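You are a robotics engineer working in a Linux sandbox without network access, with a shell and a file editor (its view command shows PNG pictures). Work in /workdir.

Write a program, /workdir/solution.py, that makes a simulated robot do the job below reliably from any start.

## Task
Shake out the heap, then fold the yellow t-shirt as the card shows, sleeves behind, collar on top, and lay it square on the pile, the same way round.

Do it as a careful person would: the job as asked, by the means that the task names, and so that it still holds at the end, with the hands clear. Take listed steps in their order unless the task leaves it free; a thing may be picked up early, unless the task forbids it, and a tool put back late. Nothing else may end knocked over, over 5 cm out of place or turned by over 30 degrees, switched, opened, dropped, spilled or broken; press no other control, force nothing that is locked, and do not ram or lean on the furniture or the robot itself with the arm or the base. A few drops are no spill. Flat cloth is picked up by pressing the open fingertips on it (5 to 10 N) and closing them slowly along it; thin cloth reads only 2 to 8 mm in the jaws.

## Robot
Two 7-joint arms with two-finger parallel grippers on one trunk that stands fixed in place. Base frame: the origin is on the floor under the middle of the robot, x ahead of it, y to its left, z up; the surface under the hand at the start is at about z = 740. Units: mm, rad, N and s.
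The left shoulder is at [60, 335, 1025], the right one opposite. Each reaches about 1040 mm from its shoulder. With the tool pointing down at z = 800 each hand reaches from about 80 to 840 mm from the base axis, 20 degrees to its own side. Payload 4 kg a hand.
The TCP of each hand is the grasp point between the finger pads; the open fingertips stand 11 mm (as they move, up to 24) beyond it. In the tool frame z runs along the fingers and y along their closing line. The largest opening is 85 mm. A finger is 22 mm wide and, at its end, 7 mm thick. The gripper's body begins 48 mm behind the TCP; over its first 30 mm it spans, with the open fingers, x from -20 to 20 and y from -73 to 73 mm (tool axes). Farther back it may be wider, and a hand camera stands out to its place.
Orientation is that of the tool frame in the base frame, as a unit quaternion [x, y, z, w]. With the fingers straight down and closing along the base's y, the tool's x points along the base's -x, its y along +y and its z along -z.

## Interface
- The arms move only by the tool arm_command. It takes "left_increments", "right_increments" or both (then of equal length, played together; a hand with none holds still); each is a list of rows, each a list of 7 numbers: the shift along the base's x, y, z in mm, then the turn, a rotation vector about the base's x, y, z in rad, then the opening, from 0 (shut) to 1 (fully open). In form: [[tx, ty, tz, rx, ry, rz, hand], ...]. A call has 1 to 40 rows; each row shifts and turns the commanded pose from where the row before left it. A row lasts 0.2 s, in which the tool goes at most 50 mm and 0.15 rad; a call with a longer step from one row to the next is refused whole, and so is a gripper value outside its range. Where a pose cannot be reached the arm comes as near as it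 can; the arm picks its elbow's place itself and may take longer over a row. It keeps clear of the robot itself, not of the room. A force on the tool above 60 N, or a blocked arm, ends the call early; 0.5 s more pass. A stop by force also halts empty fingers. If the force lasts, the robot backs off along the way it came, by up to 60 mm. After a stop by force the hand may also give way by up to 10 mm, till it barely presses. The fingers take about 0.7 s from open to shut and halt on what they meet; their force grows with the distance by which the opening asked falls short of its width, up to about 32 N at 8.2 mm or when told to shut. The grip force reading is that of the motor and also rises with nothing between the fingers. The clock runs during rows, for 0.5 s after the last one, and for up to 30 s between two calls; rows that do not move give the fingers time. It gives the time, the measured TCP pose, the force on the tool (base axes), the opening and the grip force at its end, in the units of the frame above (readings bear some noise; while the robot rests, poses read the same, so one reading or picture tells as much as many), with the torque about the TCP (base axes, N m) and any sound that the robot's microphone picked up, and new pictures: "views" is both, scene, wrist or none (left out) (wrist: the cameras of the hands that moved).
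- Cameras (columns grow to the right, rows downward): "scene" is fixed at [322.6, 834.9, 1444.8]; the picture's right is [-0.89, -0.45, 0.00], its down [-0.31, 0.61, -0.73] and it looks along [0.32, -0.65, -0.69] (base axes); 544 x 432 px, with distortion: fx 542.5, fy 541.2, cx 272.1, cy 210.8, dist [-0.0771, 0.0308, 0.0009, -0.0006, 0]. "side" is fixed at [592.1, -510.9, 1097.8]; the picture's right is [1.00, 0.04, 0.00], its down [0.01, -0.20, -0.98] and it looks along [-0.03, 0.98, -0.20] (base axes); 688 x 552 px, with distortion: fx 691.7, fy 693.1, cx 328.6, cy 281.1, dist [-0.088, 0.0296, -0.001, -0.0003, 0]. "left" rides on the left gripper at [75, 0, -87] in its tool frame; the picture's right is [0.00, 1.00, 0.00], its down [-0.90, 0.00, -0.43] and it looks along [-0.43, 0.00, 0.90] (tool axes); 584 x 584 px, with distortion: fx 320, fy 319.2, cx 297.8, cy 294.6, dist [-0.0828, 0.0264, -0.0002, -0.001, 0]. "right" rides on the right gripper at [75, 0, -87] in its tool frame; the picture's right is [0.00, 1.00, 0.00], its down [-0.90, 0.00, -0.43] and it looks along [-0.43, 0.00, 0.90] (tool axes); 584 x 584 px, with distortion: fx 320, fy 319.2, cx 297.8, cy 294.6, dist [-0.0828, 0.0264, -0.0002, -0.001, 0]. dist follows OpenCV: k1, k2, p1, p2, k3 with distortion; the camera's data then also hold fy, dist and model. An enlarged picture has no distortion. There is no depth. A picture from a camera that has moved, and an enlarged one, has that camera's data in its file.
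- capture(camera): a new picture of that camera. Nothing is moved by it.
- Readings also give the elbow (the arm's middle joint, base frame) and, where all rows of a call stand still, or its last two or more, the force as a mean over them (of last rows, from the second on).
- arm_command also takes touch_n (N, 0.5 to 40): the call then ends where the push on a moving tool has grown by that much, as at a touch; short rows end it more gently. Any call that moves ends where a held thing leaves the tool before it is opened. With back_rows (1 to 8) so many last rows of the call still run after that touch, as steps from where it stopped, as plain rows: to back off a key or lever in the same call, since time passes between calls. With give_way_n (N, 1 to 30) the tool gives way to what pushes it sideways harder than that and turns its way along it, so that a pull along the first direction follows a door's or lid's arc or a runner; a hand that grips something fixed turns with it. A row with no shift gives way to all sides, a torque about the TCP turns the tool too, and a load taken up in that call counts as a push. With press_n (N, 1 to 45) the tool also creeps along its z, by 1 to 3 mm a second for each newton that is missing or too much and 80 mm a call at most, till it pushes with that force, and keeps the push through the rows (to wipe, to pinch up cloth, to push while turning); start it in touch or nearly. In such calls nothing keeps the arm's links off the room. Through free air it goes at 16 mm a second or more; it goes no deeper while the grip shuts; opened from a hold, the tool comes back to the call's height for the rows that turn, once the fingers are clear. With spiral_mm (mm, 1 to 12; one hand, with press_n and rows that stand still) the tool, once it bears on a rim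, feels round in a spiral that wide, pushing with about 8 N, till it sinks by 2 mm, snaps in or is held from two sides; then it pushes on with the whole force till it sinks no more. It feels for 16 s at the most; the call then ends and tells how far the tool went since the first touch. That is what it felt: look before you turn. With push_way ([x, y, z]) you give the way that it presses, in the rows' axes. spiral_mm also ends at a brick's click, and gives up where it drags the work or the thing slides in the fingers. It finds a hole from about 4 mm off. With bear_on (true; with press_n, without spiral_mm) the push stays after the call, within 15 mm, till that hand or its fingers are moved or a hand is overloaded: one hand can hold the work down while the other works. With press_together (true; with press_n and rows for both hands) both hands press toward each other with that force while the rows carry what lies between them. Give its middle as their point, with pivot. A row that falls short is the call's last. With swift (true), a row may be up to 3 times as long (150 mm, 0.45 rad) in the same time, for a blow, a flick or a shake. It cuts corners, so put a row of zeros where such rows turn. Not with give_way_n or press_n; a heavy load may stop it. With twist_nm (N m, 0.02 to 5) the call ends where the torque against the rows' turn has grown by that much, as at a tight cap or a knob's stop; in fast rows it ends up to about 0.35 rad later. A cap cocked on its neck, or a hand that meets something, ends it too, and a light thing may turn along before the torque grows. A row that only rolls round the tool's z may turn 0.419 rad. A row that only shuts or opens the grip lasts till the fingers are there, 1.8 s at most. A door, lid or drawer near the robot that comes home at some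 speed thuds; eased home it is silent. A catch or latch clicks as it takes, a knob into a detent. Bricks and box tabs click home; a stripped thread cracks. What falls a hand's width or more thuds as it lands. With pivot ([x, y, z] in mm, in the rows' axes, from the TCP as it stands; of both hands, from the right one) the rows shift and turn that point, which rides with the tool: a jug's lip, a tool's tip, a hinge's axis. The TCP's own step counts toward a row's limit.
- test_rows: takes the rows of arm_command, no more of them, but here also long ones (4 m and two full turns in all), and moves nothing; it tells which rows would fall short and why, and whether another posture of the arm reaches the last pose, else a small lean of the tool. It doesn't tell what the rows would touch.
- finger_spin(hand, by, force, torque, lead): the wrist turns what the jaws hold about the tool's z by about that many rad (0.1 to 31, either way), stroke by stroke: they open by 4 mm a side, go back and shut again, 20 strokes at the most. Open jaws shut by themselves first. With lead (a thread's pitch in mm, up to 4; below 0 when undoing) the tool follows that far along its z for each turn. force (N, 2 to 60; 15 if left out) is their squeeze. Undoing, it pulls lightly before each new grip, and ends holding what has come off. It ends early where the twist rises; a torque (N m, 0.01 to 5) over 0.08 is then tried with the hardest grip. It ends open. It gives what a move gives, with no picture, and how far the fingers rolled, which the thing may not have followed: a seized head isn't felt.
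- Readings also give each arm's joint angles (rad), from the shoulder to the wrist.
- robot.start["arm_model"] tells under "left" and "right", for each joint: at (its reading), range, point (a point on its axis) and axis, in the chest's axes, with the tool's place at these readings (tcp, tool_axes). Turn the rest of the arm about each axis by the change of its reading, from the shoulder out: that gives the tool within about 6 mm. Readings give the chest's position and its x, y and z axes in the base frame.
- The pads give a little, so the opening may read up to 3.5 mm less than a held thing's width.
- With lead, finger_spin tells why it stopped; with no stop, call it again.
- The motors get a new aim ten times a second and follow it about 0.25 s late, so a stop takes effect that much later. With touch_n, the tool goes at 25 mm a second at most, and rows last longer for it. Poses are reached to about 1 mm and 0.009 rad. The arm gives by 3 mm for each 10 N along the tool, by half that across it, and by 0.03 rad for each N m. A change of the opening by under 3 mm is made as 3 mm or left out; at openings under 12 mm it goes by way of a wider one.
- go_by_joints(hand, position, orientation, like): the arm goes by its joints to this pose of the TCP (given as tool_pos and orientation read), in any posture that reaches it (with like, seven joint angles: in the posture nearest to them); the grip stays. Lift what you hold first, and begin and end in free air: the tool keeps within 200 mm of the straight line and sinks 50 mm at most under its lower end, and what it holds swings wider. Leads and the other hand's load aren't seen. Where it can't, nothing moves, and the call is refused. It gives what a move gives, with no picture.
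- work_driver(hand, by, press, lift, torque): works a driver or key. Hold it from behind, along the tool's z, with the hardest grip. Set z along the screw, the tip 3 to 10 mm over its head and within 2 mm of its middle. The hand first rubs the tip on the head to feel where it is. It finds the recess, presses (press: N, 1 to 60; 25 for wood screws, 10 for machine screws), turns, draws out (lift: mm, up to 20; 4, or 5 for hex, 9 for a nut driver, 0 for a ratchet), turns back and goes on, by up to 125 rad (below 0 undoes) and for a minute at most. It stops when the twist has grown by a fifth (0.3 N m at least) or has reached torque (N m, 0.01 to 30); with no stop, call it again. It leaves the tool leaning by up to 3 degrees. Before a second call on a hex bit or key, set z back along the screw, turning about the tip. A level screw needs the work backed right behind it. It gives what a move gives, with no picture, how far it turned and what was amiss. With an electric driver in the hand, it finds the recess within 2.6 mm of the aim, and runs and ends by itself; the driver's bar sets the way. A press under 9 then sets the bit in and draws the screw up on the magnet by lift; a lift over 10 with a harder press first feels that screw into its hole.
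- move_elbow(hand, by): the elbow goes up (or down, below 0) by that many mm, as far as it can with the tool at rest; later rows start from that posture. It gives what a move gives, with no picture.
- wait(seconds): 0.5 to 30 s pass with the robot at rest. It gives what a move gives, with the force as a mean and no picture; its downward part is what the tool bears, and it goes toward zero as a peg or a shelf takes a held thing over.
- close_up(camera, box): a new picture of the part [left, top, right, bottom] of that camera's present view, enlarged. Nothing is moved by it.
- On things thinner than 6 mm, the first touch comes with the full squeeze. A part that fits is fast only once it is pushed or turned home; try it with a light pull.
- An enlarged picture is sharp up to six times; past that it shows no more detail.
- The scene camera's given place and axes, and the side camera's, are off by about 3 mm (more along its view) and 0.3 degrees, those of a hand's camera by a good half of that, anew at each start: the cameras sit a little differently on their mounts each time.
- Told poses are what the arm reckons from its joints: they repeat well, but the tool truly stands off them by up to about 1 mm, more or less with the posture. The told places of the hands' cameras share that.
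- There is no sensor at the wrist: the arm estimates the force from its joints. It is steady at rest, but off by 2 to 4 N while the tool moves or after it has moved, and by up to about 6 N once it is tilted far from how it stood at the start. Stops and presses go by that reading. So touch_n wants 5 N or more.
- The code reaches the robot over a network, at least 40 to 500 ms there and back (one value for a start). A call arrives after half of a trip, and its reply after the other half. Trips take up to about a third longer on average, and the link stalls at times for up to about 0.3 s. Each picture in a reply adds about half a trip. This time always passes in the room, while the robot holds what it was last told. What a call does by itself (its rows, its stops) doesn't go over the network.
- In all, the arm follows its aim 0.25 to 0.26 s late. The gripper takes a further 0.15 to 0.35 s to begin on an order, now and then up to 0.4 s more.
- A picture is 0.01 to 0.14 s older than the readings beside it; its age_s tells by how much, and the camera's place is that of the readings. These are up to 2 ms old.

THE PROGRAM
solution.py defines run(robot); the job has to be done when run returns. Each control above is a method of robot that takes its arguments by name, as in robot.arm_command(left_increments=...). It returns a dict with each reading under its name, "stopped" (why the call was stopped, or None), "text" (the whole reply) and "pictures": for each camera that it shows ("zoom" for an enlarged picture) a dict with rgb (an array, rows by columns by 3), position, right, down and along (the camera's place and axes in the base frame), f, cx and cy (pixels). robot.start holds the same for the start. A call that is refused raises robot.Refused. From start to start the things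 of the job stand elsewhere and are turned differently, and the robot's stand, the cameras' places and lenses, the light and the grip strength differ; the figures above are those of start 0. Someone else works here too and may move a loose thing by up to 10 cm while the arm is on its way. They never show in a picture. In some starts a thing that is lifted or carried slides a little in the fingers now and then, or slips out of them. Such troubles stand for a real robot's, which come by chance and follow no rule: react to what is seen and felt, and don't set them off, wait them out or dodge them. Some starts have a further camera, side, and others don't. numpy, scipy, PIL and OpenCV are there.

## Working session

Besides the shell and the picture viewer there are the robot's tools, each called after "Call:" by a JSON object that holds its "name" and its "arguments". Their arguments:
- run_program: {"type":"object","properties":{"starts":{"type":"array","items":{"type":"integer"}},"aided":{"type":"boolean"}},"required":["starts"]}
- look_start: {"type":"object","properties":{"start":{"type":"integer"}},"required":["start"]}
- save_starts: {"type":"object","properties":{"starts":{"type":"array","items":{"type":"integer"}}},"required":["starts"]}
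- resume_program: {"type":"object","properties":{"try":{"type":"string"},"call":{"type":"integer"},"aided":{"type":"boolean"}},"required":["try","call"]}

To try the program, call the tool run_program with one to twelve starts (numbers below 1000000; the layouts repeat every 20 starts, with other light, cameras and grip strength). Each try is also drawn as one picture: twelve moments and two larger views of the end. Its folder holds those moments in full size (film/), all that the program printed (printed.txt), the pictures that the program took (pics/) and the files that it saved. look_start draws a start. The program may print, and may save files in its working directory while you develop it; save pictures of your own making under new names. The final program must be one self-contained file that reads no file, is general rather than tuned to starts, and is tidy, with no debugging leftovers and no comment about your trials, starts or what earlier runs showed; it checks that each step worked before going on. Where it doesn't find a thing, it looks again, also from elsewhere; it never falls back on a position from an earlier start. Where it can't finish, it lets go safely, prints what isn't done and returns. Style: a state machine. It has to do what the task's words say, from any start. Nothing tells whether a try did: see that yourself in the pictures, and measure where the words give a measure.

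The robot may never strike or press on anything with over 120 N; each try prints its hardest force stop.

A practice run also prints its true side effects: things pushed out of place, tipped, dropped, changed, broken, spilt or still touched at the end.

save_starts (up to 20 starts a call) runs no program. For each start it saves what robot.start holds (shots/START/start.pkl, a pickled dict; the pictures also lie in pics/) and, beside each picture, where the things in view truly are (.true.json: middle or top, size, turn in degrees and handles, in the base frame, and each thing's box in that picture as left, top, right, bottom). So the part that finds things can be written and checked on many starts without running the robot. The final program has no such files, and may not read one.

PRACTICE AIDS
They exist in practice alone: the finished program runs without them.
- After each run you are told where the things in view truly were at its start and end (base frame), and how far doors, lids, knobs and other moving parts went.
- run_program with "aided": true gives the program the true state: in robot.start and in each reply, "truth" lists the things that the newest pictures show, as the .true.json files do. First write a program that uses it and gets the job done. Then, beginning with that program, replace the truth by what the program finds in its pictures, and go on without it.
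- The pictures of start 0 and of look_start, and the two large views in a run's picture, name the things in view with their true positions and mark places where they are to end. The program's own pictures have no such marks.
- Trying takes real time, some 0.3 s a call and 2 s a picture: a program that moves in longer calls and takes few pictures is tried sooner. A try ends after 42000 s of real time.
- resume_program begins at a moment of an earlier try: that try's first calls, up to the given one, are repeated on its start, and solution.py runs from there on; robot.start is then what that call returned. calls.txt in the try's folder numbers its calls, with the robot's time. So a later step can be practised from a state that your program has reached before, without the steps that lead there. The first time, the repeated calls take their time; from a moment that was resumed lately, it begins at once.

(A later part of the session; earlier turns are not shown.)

View /workdir/out/a.png

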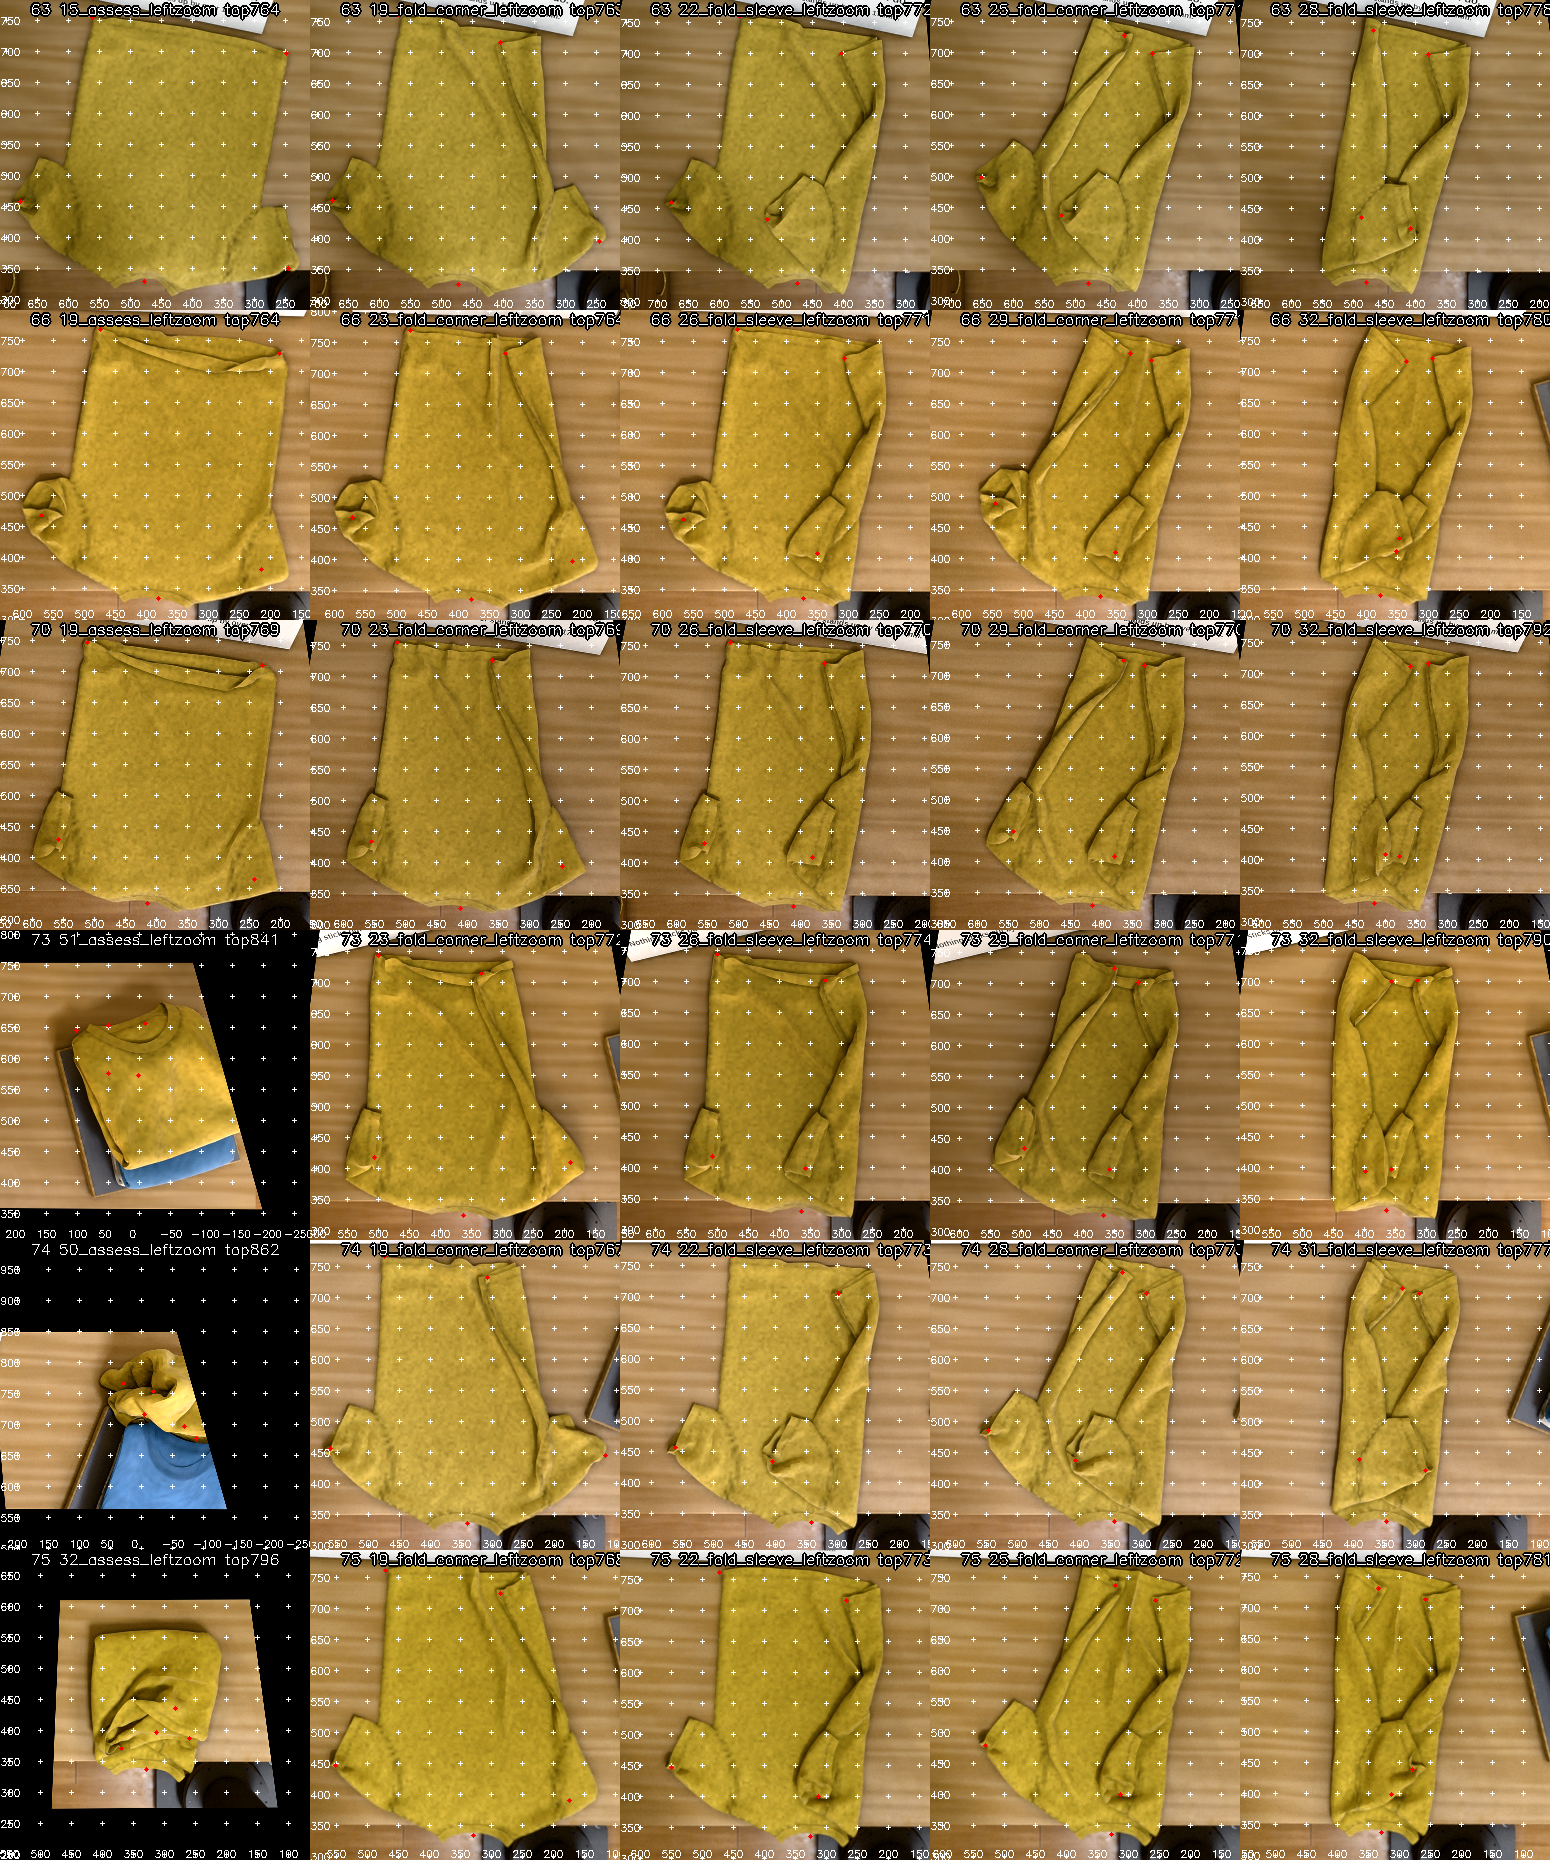

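View /workdir/out/b.png

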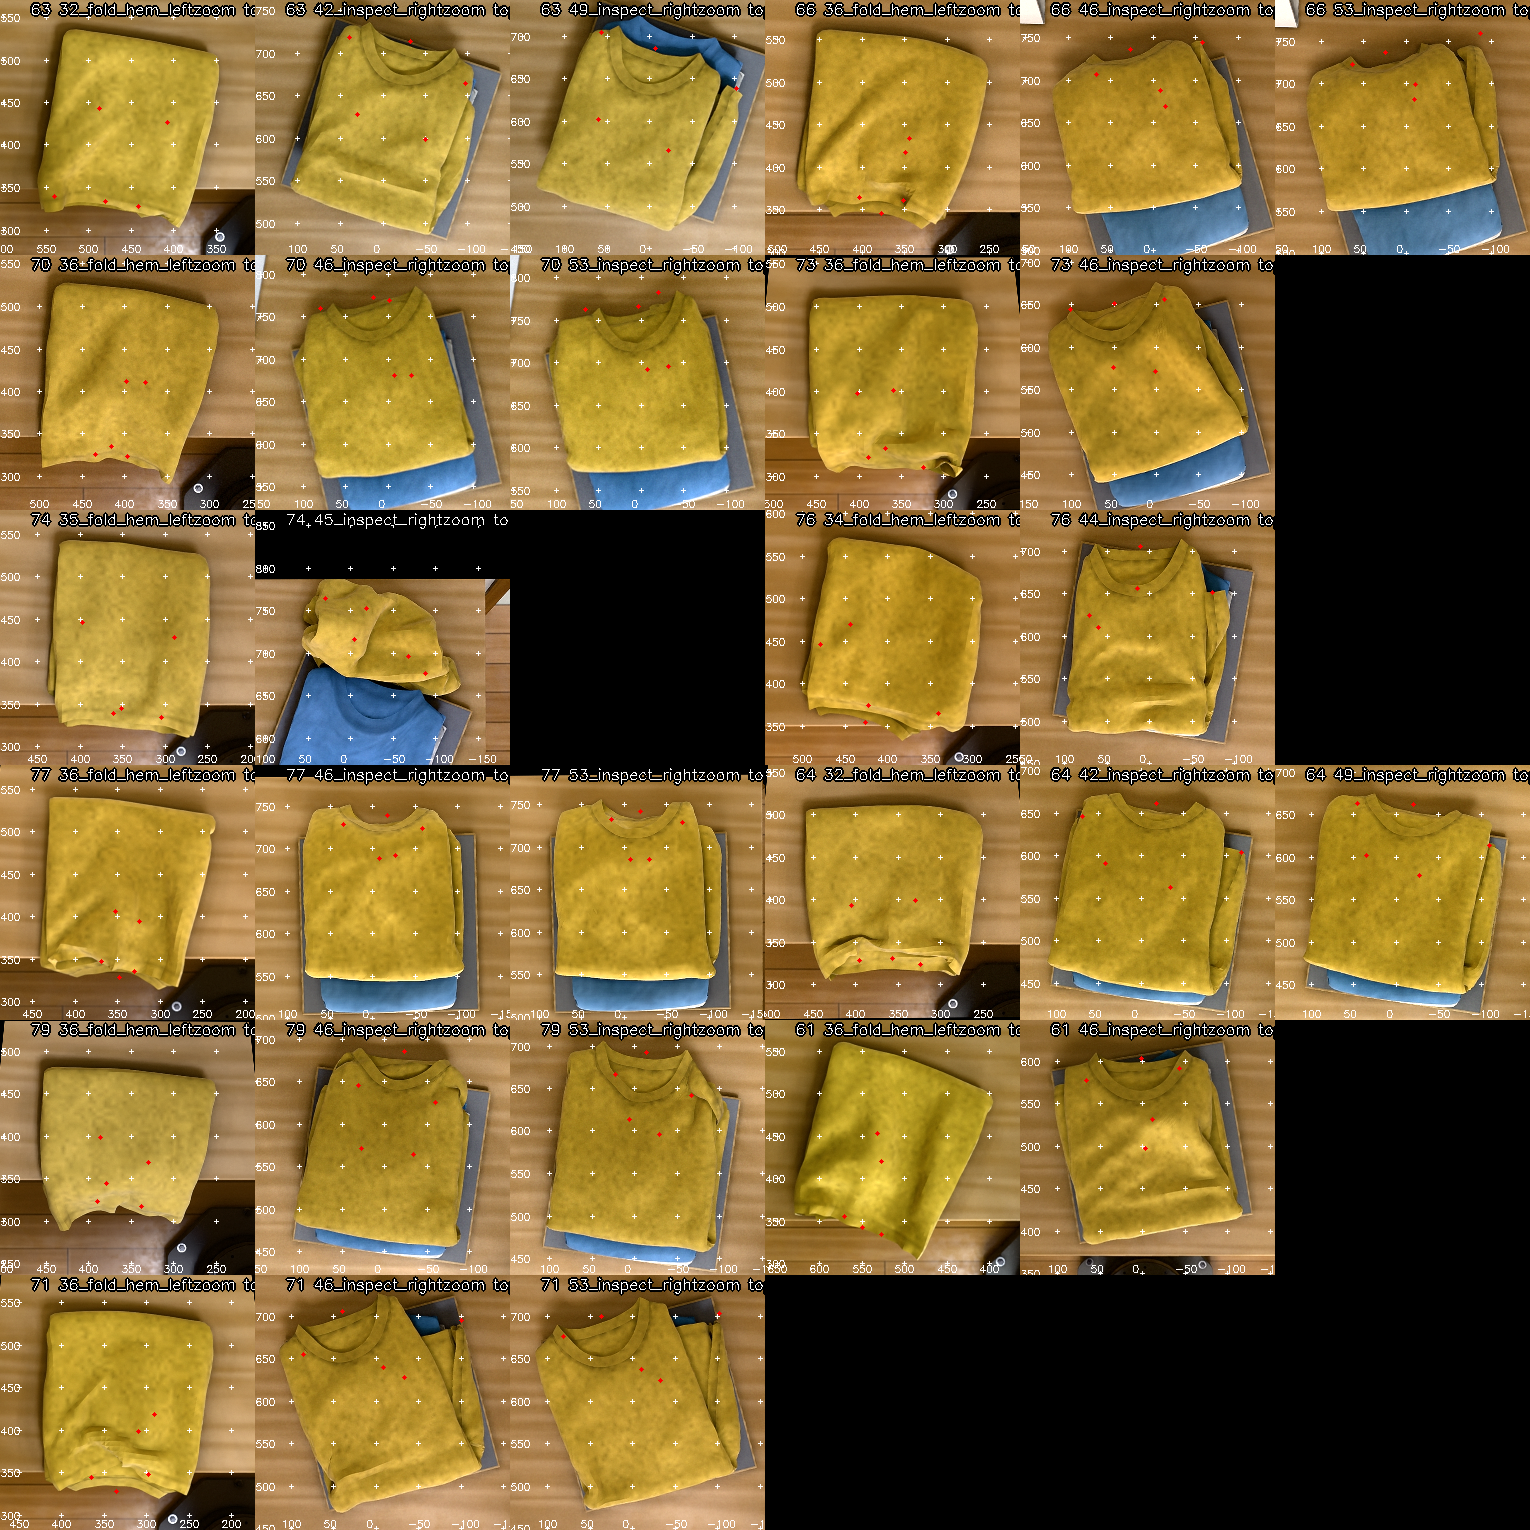

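```bash
cd /workdir; for k in 66 74 77 63; do echo == $k; grep -A14 "^\[turn_over\] " runs/013_start$k/log.txt | grep -v "truth\|neckline" | cut -c1-200; done; ls runs/013_start*/*turn_over_side.pkl
```

```text
== 66
[turn_over] #106 t=245 real=5805 r:[409, -123, 1052] F[2, 0, 0] w84.8 g0
     targets {'left': [543, 407, 748, 78, -3, -16], 'right': [526, 298, 748, 78, 4, 20]}
[turn_over.lay_on_pile.take_fold.pinch] #107 t=249 real=5854 l:[544, 405, 755] F[1, -1, 0] w56.4 g0 r:[526, 296, 750] F[3, 0, 4] w56.4 g1
[turn_over.lay_on_pile.take_fold.pinch] #108 t=253 real=6111 l:[544, 406, 752] F[2, 0, 7] w7.7 g19 r:[525, 298, 754] F[-1, -1, 8] w8.3 g24
[turn_over.lay_on_pile] #109 t=259 real=6579 l:[723, 91, 1018] F[0, -1, 1] w7.1 g18 r:[758, -17, 1019] F[2, 1, -1] w8.0 g23
     pile ([598, -7], 17.3, 218, 182) 802.5
[turn_over.lay_on_pile] #112 t=265 real=6948 l:[591, 50, 878] F[1, -1, 1] w7.1 g18 r:[607, -65, 867] F[1, 1, -2] w8.0 g22
     ! off left 99 0.22 [510, 23, 828, 107, 33, -6] [3.07, -0.651, 2.403, 1.791, 0.883, 0.485, -3.042]
     ! off right 81 0.17 [538, -84, 828, 107, 23, 28] [0.12, 0.658, -0.154, 1.651, -0.635, 0.583, 2.14]
     > left hand out of reach, approached as far as the arm can: row 14 (row 14: joint 1, 7 at its end (1 is at the shoulder); short by 19.0 mm and 0.052 rad)
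     wait
[turn_over.lay_on_pile.let_go] #115 t=270 real=7182 l:[582, 49, 880] F[1, 0, 1] w55.9 g0 r:[588, -72, 870] F[2, 0, -2] w56.8 g0
     ! off left 104 0.0 [563, 41, 982, 107, 23, -14] [3.075, -0.632, 2.403, 1.813, 0.881, 0.48, -3.056]
     ! off right 101 0.01 [578, -74, 971, 107, 13, 29] [0.098, 0.618, -0.178, 1.724, -0.651, 0.552, 2.157]
     > left hand out of reach, approached as far as the arm can: row 3 (row 3: joint 1, 7 at its end (1 is at the shoulder); short by 11.0 mm and 0.017 rad)
== 74
[turn_over] #103 t=201 real=5139 r:[410, -123, 1052] F[2, 1, 0] w85.3 g0
     targets {'left': [526, 392, 748, 86, -1, -16], 'right': [513, 282, 748, 86, 1, 20]}
[turn_over.lay_on_pile.take_fold.pinch] #104 t=204 real=5195 l:[526, 391, 756] F[0, 0, 1] w56.4 g0 r:[515, 279, 750] F[2, -1, 2] w56.4 g0
[turn_over.lay_on_pile.take_fold.pinch] #105 t=208 real=5437 l:[527, 392, 751] F[0, 0, 7] w8.1 g27 r:[514, 281, 752] F[-1, 0, 7] w7.3 g31
[turn_over.lay_on_pile] #106 t=214 real=5770 l:[744, -1, 1018] F[0, -3, 0] w8.1 g26 r:[717, -114, 1009] F[0, 5, 0] w6.8 g30
     ! off left 14 0.01 [754, -10, 1021, 70, 8, -35] [3.063, -1.141, 1.775, 0.604, 0.703, 1.367, -1.77]
     > left hand out of reach, approached as far as the arm can: row 24 (row 24: joint 1 at its end (1 is at the shoulder); short by 15.0 mm and 0.017 rad)
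     pile ([575, -3], -20.1, 219, 184) 797.5
[turn_over.lay_on_pile] #109 t=216 real=5883 l:[729, 6, 954] F[0, -3, -1] w8.1 g26 r:[688, -103, 937] F[3, 1, 0] w6.8 g30
     ! off left 257 0.36 [519, 75, 823, 70, 23, -25] [3.058, -1.267, 1.578, 0.656, 0.955, 1.436, -1.848]
     ! off right 243 0.49 [486, -30, 823, 70, 35, 8] [0.26, 0.698, 0.229, 1.288, -0.724, 0.986, 1.471]
     > left hand out of reach, approached as far as the arm can: row 5 (row 5: joint 1 at its end (1 is at the shoulder); short by 17.0 mm and 0.07 rad)
     wait
[turn_over.lay_on_pile.let_go] #112 t=221 real=6081 l:[703, 19, 1050] F[1, 0, 1] w56.7 g0 r:[659, -94, 1039] F[1, -2, -1] w56.4 g0
     > left hand out of reach, approached as far as the arm can: row 7 (row 7: joint 1 at its end (1 is at the shoulder); short by 9.0 mm and 0.0 rad)
== 77
[turn_over] #107 t=254 real=5883 r:[409, -122, 1055] F[0, -1, -1] w85.1 g0
     targets {'left': [524, 389, 748, 82, -2, -16], 'right': [510, 280, 748, 82, 3, 20]}
[turn_over.lay_on_pile.take_fold.pinch] #108 t=259 real=5971 l:[523, 389, 755] F[0, 0, 2] w56.3 g0 r:[510, 278, 752] F[1, 0, 1] w56.3 g1
[turn_over.lay_on_pile.take_fold.pinch] #109 t=263 real=6301 l:[524, 389, 752] F[-1, 1, 7] w7.7 g17 r:[510, 280, 753] F[0, 1, 8] w7.7 g18
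[turn_over.lay_on_pile] #110 t=269 real=6693 l:[758, 48, 1014] F[-1, 0, 0] w7.0 g16 r:[762, -63, 1012] F[0, 0, 0] w7.0 g16
     pile ([611, -14], 2.6, 217, 181) 797.6
[turn_over.lay_on_pile] #113 t=275 real=7038 l:[580, 41, 851] F[0, 1, 1] w7.0 g16 r:[577, -72, 843] F[0, 0, -1] w7.0 g16
     ! off left 55 0.12 [533, 38, 824, 93, 31, -15] [3.06, -0.693, 2.402, 1.887, 1.166, 0.368, -3.067]
     ! off right 46 0.1 [535, -72, 824, 93, 29, 21] [0.182, 0.59, -0.208, 1.95, -0.937, 0.148, 2.187]
     > left hand out of reach, approached as far as the arm can: row 16 (row 16: joint 1, 7 at its end (1 is at the shoulder); short by 8.0 mm and 0.017 rad)
     wait
[turn_over.lay_on_pile.let_go] #116 t=280 real=7272 l:[561, 42, 855] F[0, 1, 0] w56.0 g0 r:[547, -73, 847] F[1, 0, 1] w56.0 g0
     ! off left 100 0.01 [550, 40, 954, 92, 24, -18] [3.049, -0.66, 2.386, 1.932, 1.155, 0.358, -3.075]
     ! off right 100 0.0 [547, -73, 947, 92, 24, 23] [0.127, 0.55, -0.304, 2.035, -0.955, 0.082, 2.201]
     > left hand out of reach, approached as far as the arm can: row 4 (row 4: joint 1, 7 at its end (1 is at the shoulder); short by 11.0 mm and 0.017 rad)
== 63
[turn_over] #90 t=193 real=4688 r:[410, -122, 1051] F[2, 0, 1] w85.2 g0
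     targets {'left': [516, 492, 748, 79, -3, -16], 'right': [498, 384, 748, 79, 5, 26]}
[turn_over.lay_on_pile.take_fold.pinch] #91 t=197 real=4757 l:[514, 492, 751] F[-1, 0, 1] w55.9 g0 r:[497, 383, 751] F[1, 1, 4] w56.4 g1
[turn_over.lay_on_pile.take_fold.pinch] #92 t=202 real=5023 l:[516, 493, 752] F[-1, -1, 7] w7.7 g18 r:[497, 385, 754] F[0, -1, 8] w7.7 g15
[turn_over.lay_on_pile] #93 t=209 real=5403 l:[771, 5, 1013] F[-4, -3, -2] w7.1 g16 r:[740, -101, 1011] F[2, 1, 0] w7.7 g15
     pile ([613, -4], -16.8, 219, 185) 795.1
[turn_over.lay_on_pile] #96 t=215 real=5773 l:[554, 70, 818] F[-1, -1, 2] w7.1 g16 r:[522, -36, 816] F[2, 0, 2] w7.7 g16
[turn_over.lay_on_pile.let_go] #98 t=220 real=5959 l:[525, 78, 922] F[-3, -1, 0] w55.6 g0 r:[493, -28, 919] F[0, 0, 0] w55.6 g0
[inspect.look_on_pile] #99 t=222 real=5971 l:[448, 421, 1046] F[-1, 0, 0] w85.2 g0
[inspect.look_on_pile.view_pile] #100 t=226 real=5985 r:[553, -6, 1124] F[1, 0, 0] w85.2 g0
[inspect.view_pile] #103 t=228 real=5999 r:[554, -96, 1124] F[1, 1, 0] w85.2 g0
     targets {'left': [540, 73, 805, 75, -4, -15], 'right': [507, -32, 805, 75, 5, 19]}
runs/013_start61/43_turn_over_side.pkl
runs/013_start61/44_turn_over_side.pkl
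runs/013_start63/39_turn_over_side.pkl
runs/013_start63/40_turn_over_side.pkl
runs/013_start64/39_turn_over_side.pkl
runs/013_start64/40_turn_over_side.pkl
runs/013_start66/43_turn_over_side.pkl
runs/013_start66/44_turn_over_side.pkl
runs/013_start70/43_turn_over_side.pkl
runs/013_start70/44_turn_over_side.pkl
runs/013_start71/43_turn_over_side.pkl
runs/013_start71/44_turn_over_side.pkl
runs/013_start73/43_turn_over_side.pkl
runs/013_start73/44_turn_over_side.pkl
runs/013_start74/42_turn_over_side.pkl
runs/013_start74/43_turn_over_side.pkl
runs/013_start76/41_turn_over_side.pkl
runs/013_start76/42_turn_over_side.pkl
runs/013_start77/43_turn_over_side.pkl
runs/013_start77/44_turn_over_side.pkl
runs/013_start79/43_turn_over_side.pkl
runs/013_start79/44_turn_over_side.pkl
```

```bash
cd /workdir && wc -l src/*.py && cat src/a_head.py src/c_arms.py
```

```text
   79 src/a_head.py
  189 src/b_vision.py
  230 src/c_arms.py
  587 src/d_job.py
 1085 total
"""Shake out a heaped t-shirt, fold it as the card shows and lay it on the pile.

Lengths are in mm and angles in degrees, in the robot's base frame.
"""
import contextlib
import enum
import itertools
import math
from dataclasses import dataclass
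from functools import partial

import cv2
import numpy as np
from scipy import ndimage
from scipy.spatial.transform import Rotation

HANDS = ("left", "right")
UP = np.array([0.0, 0.0, 1.0])
TABLE = 740.0

# The shirt lying flat, and the folded size and tolerance that the card gives.
SHIRT_LENGTH, SHIRT_WIDTH = 440.0, 320.0
SLEEVE_TIP = (90.0, 245.0)          # below the top, and out from the middle
FOLDED_LENGTH, FOLDED_WIDTH = 220.0, 180.0
TOLERANCE = 17.0


# ---------------------------------------------------------------- geometry

def unit(angle):
    return np.array([math.cos(math.radians(angle)), math.sin(math.radians(angle))])


def heading(vector):
    return math.degrees(math.atan2(vector[1], vector[0]))


def wrap(angle, period=360.0):
    return (angle + period / 2) % period - period / 2


def norm(vector):
    return float(np.linalg.norm(vector))


@dataclass
class Frame:
    """A place and a direction on the table; "across" counts to the left of it."""
    origin: np.ndarray
    angle: float

    @property
    def ahead(self):
        return unit(self.angle)

    @property
    def left(self):
        return unit(self.angle + 90)

    def at(self, along, across=0.0):
        return self.origin + self.ahead * along + self.left * across

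    def local(self, points):
        offset = np.asarray(points) - self.origin
        return offset @ self.ahead, offset @ self.left


@dataclass
class Box(Frame):
    """A rectangle about its middle, with its length along the direction."""
    length: float
    width: float

    def distance(self, points):
        along, across = self.local(points)
        return np.hypot(np.maximum(abs(along) - self.length / 2, 0),
                        np.maximum(abs(across) - self.width / 2, 0))


# -------------------------------------------------------------------- arms
# A pose is [x, y, z, yaw, lean x, lean y] of the shut fingertips. The hand's camera stands
# on the side of the yaw, the jaws close across it, and the fingers point toward the lean.

SHOULDERS = {"left": np.array([60.0, 335.0, 1025.0]), "right": np.array([60.0, -335.0, 1025.0])}
UPPER_ARM, FOREARM, WRIST_TO_TIP = 420.8, 314.4, 331.5
TCP_TO_TIP = 22.0
FULL_OPENING = 85.0


class Trouble(Exception):
    """A step didn't go as meant; the hands may still hold cloth."""


class Missed(Trouble):
    """A pinch caught too little; the shirt still lies where it did."""


class Slipped(Trouble):
    """Cloth left a hand before it was opened."""


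def pose(point, z, yaw, lean=(0.0, 0.0)):
    return np.array([point[0], point[1], z, yaw, lean[0], lean[1]], float)


def shifted(target, sideways=(0.0, 0.0), up=0.0):
    return target + pose(sideways, up, 0.0)


def tilt_of(lean):
    return Rotation.from_rotvec([lean[1], -lean[0], 0.0], degrees=True)


def rotation_of(target):
    return tilt_of(target[4:]) * Rotation.from_euler("ZX", [target[3], 180], degrees=True)


def bearing(hand, point):
    return heading(point[:2] - SHOULDERS[hand][:2])


def reachable(hand, target):
    tilt = math.radians(norm(target[4:]))
    fingers = np.append(unit(heading(target[4:])) * math.sin(tilt), -math.cos(tilt))
    arm = target[:3] - WRIST_TO_TIP * fingers - SHOULDERS[hand]
    length = norm(arm)
    if not 270 < length < 717:
        return False
    line = arm / length
    upward = UP - line * line[2]
    along = (length ** 2 + UPPER_ARM ** 2 - FOREARM ** 2) / (2 * length)
    elbow = along * line + upward / norm(upward) * math.sqrt(max(UPPER_ARM ** 2 - along ** 2, 0))
    return (arm - elbow) @ fingers / FOREARM > math.cos(1.98)


def within_reach(hand, target):
    """The pose, leaning away from the shoulder as much more as the arm needs."""
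    outward = unit(bearing(hand, target))
    for extra in range(80):
        candidate = target + pose((0, 0), 0, 0, outward * extra)
        if reachable(hand, candidate):
            return candidate
    return target


def pinch_pose(hand, point, level, yaw, lean=0.0):
    """The reachable pose nearest to that yaw and lean with both fingertips equally low."""
    options = itertools.product(range(-60, 61, 3), range(-30, 67, 2))
    for turn, tilt in sorted(options, key=lambda o: abs(o[0]) + 0.5 * abs(o[1] - lean)):
        candidate = pose(point, level, yaw + turn, unit(yaw + turn) * tilt)
        if abs(yaw + turn - bearing(hand, point)) < 165 and reachable(hand, shifted(candidate, up=8)):
            return candidate
    raise Trouble(f"the {hand} hand can't reach {np.round(point)}")


def finger_length(opening):
    """How far the fingertips stand beyond the TCP; they swing forward as they close."""
    return math.sqrt(57.1 ** 2 - (opening / 2 - 5.4) ** 2) - 32.4


@dataclass
class Way:
    """Poses that hands go to together, in steps of at most that length."""
    poses: dict
    step: float = 45.0
    opening: float = None


class Arms:
    PRESS = 7.0

    def __init__(self, robot):
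        self.robot = robot
        self.reading = robot.start
        self.opening = {hand: min(robot.start[hand + "_grip_width"], FULL_OPENING) for hand in HANDS}
        self.pose = {}
        self.misses = 0
        self.read_poses(HANDS)

    def measured(self, hand):
        rotation = Rotation.from_quat(self.reading[hand + "_orientation"])
        fingers = rotation.apply(UP)
        tip = np.array(self.reading[hand + "_tool_pos"]) + TCP_TO_TIP * fingers
        lean = unit(heading(fingers)) * math.degrees(math.acos(np.clip(-fingers[2], -1, 1)))
        yaw = heading((tilt_of(lean).inv() * rotation).apply([1, 0, 0]))
        if hand in self.pose:
            near = self.pose[hand][3]
        else:
            roll = math.degrees(self.reading[hand + "_joint angles"][6])
            near = bearing(hand, tip) + (-roll if hand == "left" else roll)
        return pose(tip, tip[2], near + wrap(yaw - near), lean)

    def read_poses(self, hands):
        self.pose.update({hand: self.measured(hand) for hand in hands})

    def send(self, rows, **options):
        for first in range(0, len(next(iter(rows.values()))), 40):
            self.reading = self.robot.arm_command(
                **{hand + "_increments": rows[hand][first:first + 40] for hand in rows}, **options)
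            if self.reading["stopped"]:
                self.read_poses(rows)
                slipped = "left the tool" in self.reading["text"]
                raise (Slipped if slipped else Trouble)(str(self.reading["stopped"]))

    def rows_to(self, hand, target, count):
        poses = np.linspace(self.pose[hand], target, count + 1)
        rotations = [rotation_of(p) for p in poses]
        places = [p[:3] - TCP_TO_TIP * r.apply(UP) for p, r in zip(poses, rotations)]
        return np.array([[*(places[i + 1] - places[i]), *(rotations[i + 1] * rotations[i].inv()).as_rotvec()]
                         for i in range(count)])

    def move(self, *ways, swift=False):
        rows = {hand: [] for hand in HANDS if any(hand in way.poses for way in ways)}
        limits = np.array([49.5, 0.147]) * (3 if swift else 1)
        for way in ways:
            targets = {hand: way.poses.get(hand, self.pose[hand]) for hand in rows}
            farthest = max(norm(targets[hand][:3] - self.pose[hand][:3]) for hand in rows)
            count = max(math.ceil(farthest / way.step), 1)
            while True:
                parts = {hand: self.rows_to(hand, targets[hand], count) for hand in rows}
                sizes = np.linalg.norm(np.vstack(list(parts.values())).reshape(-1, 2, 3), axis=2)
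                excess = (sizes / limits).max()
                if excess <= 1:
                    break
                count = max(count + 1, int(count * excess))
            for hand in rows:
                if way.opening is not None and hand in way.poses:
                    self.opening[hand] = way.opening
                rows[hand] += [[*map(float, row), self.opening[hand] / FULL_OPENING] for row in parts[hand]]
                self.pose[hand] = np.array(targets[hand], float)
        self.send(rows, **({"swift": True} if swift else {}))
        if any(norm(self.measured(hand)[:3] - self.pose[hand][:3]) > 14 for hand in rows):
            self.reading = self.robot.wait(seconds=0.6)
            self.read_poses(rows)

    def unwind(self):
        """In free air, bring an arm that has wound itself round back to its first posture."""
        for hand in HANDS:
            first, now = (reading[hand + "_joint angles"] for reading in (self.robot.start, self.reading))
            if np.abs(np.subtract(now, first))[:6].max() > 1.5:
                with contextlib.suppress(self.robot.Refused):
                    self.reading = self.robot.go_by_joints(
                        hand=hand, position=list(self.reading[hand + "_tool_pos"]),
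                        orientation=list(self.reading[hand + "_orientation"]), like=list(first))
                self.read_poses([hand])

    def offset(self, hands, sideways=(0.0, 0.0), up=0.0):
        return {hand: within_reach(hand, shifted(self.pose[hand], sideways, up)) for hand in hands}

    def holds(self, hand):
        return self.opening[hand] == 0 and self.reading[hand + "_grip_width"] > 1.0

    def check_hold(self, hands):
        for hand in hands:
            if not self.holds(hand):
                raise Slipped(f"the {hand} hand holds no cloth")

    def tension(self):
        line = self.pose["left"][:3] - self.pose["right"][:3]
        pull = np.subtract(self.reading["right_wrist_force"], self.reading["left_wrist_force"])
        return float(pull @ line) / norm(line) / 2

    def pinch(self, targets, opening, clearance=100.0, thickness=1.0):
        """Press the open fingertips on the cloth and shut them on at least that thickness."""
        def above(height):
            poses = {}
            for hand, target in targets.items():
                tilt = math.radians(norm(target[4:]))
                lowest = (finger_length(opening) - TCP_TO_TIP) * math.cos(tilt) + 9 * math.sin(tilt)
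                poses[hand] = shifted(target, up=height + lowest)
            return poses

        high = {hand: within_reach(hand, target) for hand, target in above(clearance).items()}
        self.move(Way(high, opening=opening), Way(above(30)), Way(above(7), step=12))
        self.read_poses(targets)
        if max(norm(self.pose[hand][:2] - targets[hand][:2]) for hand in targets) > 15:
            raise Trouble("a hand didn't get to the cloth")
        still = [0.0] * 6
        rows = [still + [opening / FULL_OPENING]] * 5 + [still + [0.0]] * 2
        self.opening.update(dict.fromkeys(targets, 0.0))
        self.send(dict.fromkeys(targets, rows), press_n=self.PRESS, push_way=[0, 0, -1])
        self.read_poses(targets)
        for hand in targets:
            if self.reading[hand + "_grip_width"] <= thickness:
                self.misses += 1
                self.let_go(targets, opening)
                raise Missed(f"the {hand} hand caught too little cloth")
        self.misses = 0

    def let_go(self, hands, opening, sweep=(0.0, 0.0), rise=0.0):
        """Open, brush the pinched edge flat with a low sweep, and lift clear."""
        self.move(Way(self.offset(hands), opening=opening),
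                  Way(self.offset(hands, sweep, rise), step=12),
                  Way(self.offset(hands, sweep, rise + 25), step=25),
                  Way(self.offset(hands, sweep, rise + 100)))

    def picture(self, hand, points=None):
        """A picture from that hand's camera, enlarged on those points if any are given."""
        picture = self.robot.capture(camera=hand)["pictures"][hand]
        if points is not None:
            pixels = project(picture, points)
            side = picture["rgb"].shape[0] - 1
            size = min(np.ptp(pixels, axis=0).max(), side)
            corner = np.clip((pixels.min(0) + pixels.max(0) - size) / 2, 0, side - size)
            box = [int(v) for v in (*corner, *(corner + size))]
            picture = self.robot.close_up(camera=hand, box=box)["pictures"]["zoom"]
        return picture
```

```bash
cd /workdir && cat src/b_vision.py
```

```text
# ------------------------------------------------------------------ vision

PLAN_ORIGIN = np.array([150.0, -350.0])     # plan views: rows are x, columns y, 1 mm each
PLAN_SHAPE = (850, 1350)


def project(picture, points):
    offset = np.asarray(points, np.float32) - np.float32(picture["position"])
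    depth = np.maximum(offset @ np.float32(picture["along"]), 1.0)
    u = offset @ np.float32(picture["right"]) / depth
    v = offset @ np.float32(picture["down"]) / depth
    if picture.get("dist") is not None:
        k1, k2, p1, p2 = (float(k) for k in picture["dist"][:4])
        r2 = np.minimum(u * u + v * v, 3.0)
        gain = 1 + k1 * r2 + k2 * r2 * r2
        u, v = (u * gain + 2 * p1 * u * v + p2 * (r2 + 2 * u * u),
                v * gain + p1 * (r2 + 2 * v * v) + 2 * p2 * u * v)
    pixels = [picture["f"] * u + picture["cx"], picture.get("fy", picture["f"]) * v + picture["cy"]]
    return np.stack(pixels, -1).astype(np.float32)


def largest_patch(mask):
    """The mask's largest patch, without specks and holes."""
    mask = cv2.morphologyEx(mask.astype(np.uint8), cv2.MORPH_OPEN, np.ones((3, 3), np.uint8))
    contours, _ = cv2.findContours(mask, cv2.RETR_EXTERNAL, cv2.CHAIN_APPROX_NONE)
    patch = np.zeros_like(mask)
    if contours:
        cv2.drawContours(patch, [max(contours, key=cv2.contourArea)], -1, 1, -1)
    return patch


def outline_of(mask):
    contours, _ = cv2.findContours(mask, cv2.RETR_EXTERNAL, cv2.CHAIN_APPROX_NONE)
    return max(contours, key=len)[:, 0, ::-1] + PLAN_ORIGIN


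def disc(radius):
    return cv2.getStructuringElement(cv2.MORPH_ELLIPSE, (2 * radius + 1,) * 2)


class Plan:
    """A picture redrawn as seen from straight above, true to scale at one height."""

    def __init__(self, picture, height):
        rows, columns = np.indices(PLAN_SHAPE, np.float32)
        points = np.dstack([rows + PLAN_ORIGIN[0], columns + PLAN_ORIGIN[1], rows * 0 + height])
        self.rgb = cv2.remap(np.float32(picture["rgb"]), project(picture, points), None,
                             cv2.INTER_LINEAR)
        red, green, blue = np.moveaxis(cv2.GaussianBlur(self.rgb, (0, 0), 1.3), -1, 0)
        self.brightness = (red + green + blue) / 3
        self.hue = (green - blue) / np.maximum(red - blue, 10)
        self.warmth = (red - blue) / np.maximum(np.maximum(red, blue), 20)
        self.warm = (self.warmth > 0.3) & (red > 25)

    def wood(self, channel):
        return float(np.percentile(channel[self.warm], 25)) if self.warm.any() else 0.5

    def shirt(self):
        """The yellow cloth, told from the browner table by its hue."""
        wood = self.wood(self.hue)
        yellow = self.hue[self.warm & (self.hue > wood + 0.12)]
        if len(yellow) < 4000:
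            return None
        mask = largest_patch(self.warm & (self.hue > (wood + 0.02 + np.median(yellow)) / 2))
        return Cloth(mask, self.rgb) if mask.sum() > 8000 else None

    def pile_top(self):
        mask = largest_patch((self.warmth < -0.25) & (self.brightness > 20))
        return Cloth(mask, self.rgb) if mask.sum() > 15000 else None

    def card(self):
        """Outline points of the white card; those nearest the robot are its foot."""
        pale = (abs(self.warmth) < 0.6 * self.wood(self.warmth))
        pale &= self.brightness > 1.3 * self.wood(self.brightness)
        pale[:int(600 - PLAN_ORIGIN[0])] = False
        mask = largest_patch(cv2.morphologyEx(pale.astype(np.uint8), cv2.MORPH_CLOSE, disc(3)))
        return outline_of(mask)[::4] if mask.sum() > 1500 else None

    def table_edge(self):
        """The x of the table's near edge: the strongest step that runs all along y."""
        first, last = (int(x - PLAN_ORIGIN[0]) for x in (270, 440))
        columns = slice(int(150 - PLAN_ORIGIN[1]), int(750 - PLAN_ORIGIN[1]))
        colour = np.dstack([self.hue * 3, self.warmth, np.log(self.brightness + 5)])
        colour = ndimage.uniform_filter1d(colour[first - 2:last + 2, columns], 15, axis=1)
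        steps = np.median(np.linalg.norm(colour[4:] - colour[:-4], axis=2), axis=1)
        return PLAN_ORIGIN[0] + first + float(np.argmax(steps))


class Cloth:
    """The silhouette of a garment in a plan view, and what can be read from it."""

    def __init__(self, mask, rgb):
        self.mask, self.rgb = mask, rgb
        self.outline = outline_of(mask)
        self.points = np.argwhere(mask[::4, ::4]) * 4 + PLAN_ORIGIN
        self.middle = self.points.mean(0)
        self.area = float(mask.sum())

    def rounded(self, radius):
        """The outline without tips too slim for a fingertip."""
        return outline_of(largest_patch(cv2.morphologyEx(self.mask, cv2.MORPH_OPEN, disc(radius))))

    def sides(self, frame, stations):
        """Rows of the right and the left edge at these distances along the frame."""
        along, across = frame.local(self.outline)
        slices = [across[abs(along - station) < 3] for station in stations]
        return np.array([(s.min(), s.max()) if len(s) else (0.0, 0.0) for s in slices])

    def ends(self, frame, across, band=9.0):
        """The rear and the front edge on the line that far to the left of the frame."""
        along, lateral = frame.local(self.outline)
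        near = along[abs(lateral - across) < band]
        near = near if len(near) else along
        return np.median(near[near < near.min() + 12]), np.median(near[near > near.max() - 12])

    def middle_line(self, frame, stations):
        """That frame, moved to lie midway between the edges at these distances along it."""
        slope, offset = np.polyfit(stations, self.sides(frame, stations).mean(1), 1)
        return Frame(frame.at(0, offset), frame.angle + math.degrees(math.atan(slope)))

    def grip_points(self, frame, inset, spacing):
        """A left and a right point on the front edge, about its middle."""
        middle = self.sides(frame, [self.ends(frame, 0, 50)[1] - 28]).mean()
        return [frame.at(self.ends(frame, across)[1] - inset, across)
                for across in (middle + spacing / 2, middle - spacing / 2)]

    def box(self, about):
        """The smallest rectangle round the garment, pointing nearest to that angle."""
        centre, size, angle = cv2.minAreaRect(np.float32(self.outline))
        quarters = round(wrap(about - angle) / 90)
        length, width = size[::-1] if quarters % 2 else size
        return Box(np.array(centre), wrap(angle + 90 * quarters), length, width)

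    def corner_pairs(self):
        """Pairs of corners that stick out, the widest apart first."""
        outline = self.rounded(5)
        hull = cv2.convexHull(np.float32(outline))
        corners = cv2.approxPolyDP(hull, 8, True)[:, 0].astype(float)
        pairs = sorted(itertools.combinations(corners, 2), key=lambda p: -norm(p[0] - p[1]))
        return [pair for pair in pairs if norm(pair[0] - pair[1]) > 150]

    def hem(self):
        """The middle of the hem, facing out, if the shirt's lower part lies open."""
        depth, best = 120.0, (0.0, None)
        for angle in range(0, 360, 2):
            frame = Frame(self.middle, angle)
            along, across = frame.local(self.points)
            front = np.percentile(along, 99) + 2
            across = across[along > front - depth]
            middle = np.percentile(across, [3, 97]).mean()
            inside = np.count_nonzero(abs(across - middle) < SHIRT_WIDTH / 2)
            overlap = inside / (SHIRT_WIDTH * depth / 16 + len(across) - inside)
            if overlap > best[0]:
                best = (overlap, Frame(frame.at(front, middle), angle))
        overlap, frame = best
        if overlap < 0.86:
            return None
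        stations = np.arange(-120.0, 121.0, 20.0)
        slope, front = np.polyfit(stations, [self.ends(frame, s)[1] for s in stations], 1)
        middle = self.sides(frame, [front - 35]).mean()
        return Frame(frame.at(front, middle), wrap(frame.angle - math.degrees(math.atan(slope))))

    def neckline(self, frame):
        """How clearly (0 to 1) a front neckline shows that opens along the frame, on its line."""
        low, high = (np.int32(f(self.outline, 0) - PLAN_ORIGIN) for f in (np.min, np.max))
        window = np.s_[low[0]:high[0] + 1, low[1]:high[1] + 1]
        light = np.log(self.rgb[window][..., :2].sum(-1) + 8)
        inner = cv2.erode(self.mask, disc(4))[window]
        xx, xy, yy = (ndimage.gaussian_filter(light, 1.6, order=o) for o in ((2, 0), (1, 1), (0, 2)))
        grain = np.median(abs(xx + yy)[inner > 0])
        seams = {}
        for angle in round(frame.angle) + np.arange(110, 251, 5):
            c, s = unit(angle)
            dark = (c * c * xx + 2 * c * s * xy + s * s * yy) / grain
            seams[angle] = np.pad(ndimage.maximum_filter(np.clip(dark / 3 - 0.5, 0, 1) * inner, 5), 80)
        height, width = light.shape
        centres = np.dstack(np.indices(light.shape)) + low + PLAN_ORIGIN
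        near_line = abs(frame.local(centres)[1]) < 45
        best = 0.0
        for radius in (52, 56, 60, 64, 68):
            arc = []
            for angle, seam in seams.items():
                row, column = np.int32(np.round(unit(angle) * radius)) + 80
                arc.append(seam[row:row + height, column:column + width][near_line])
            thirds = [part.mean(0) for part in np.array_split(np.array(arc), 3)]
            best = max(best, float(np.min(thirds, 0).max(initial=0)))
        return best
```

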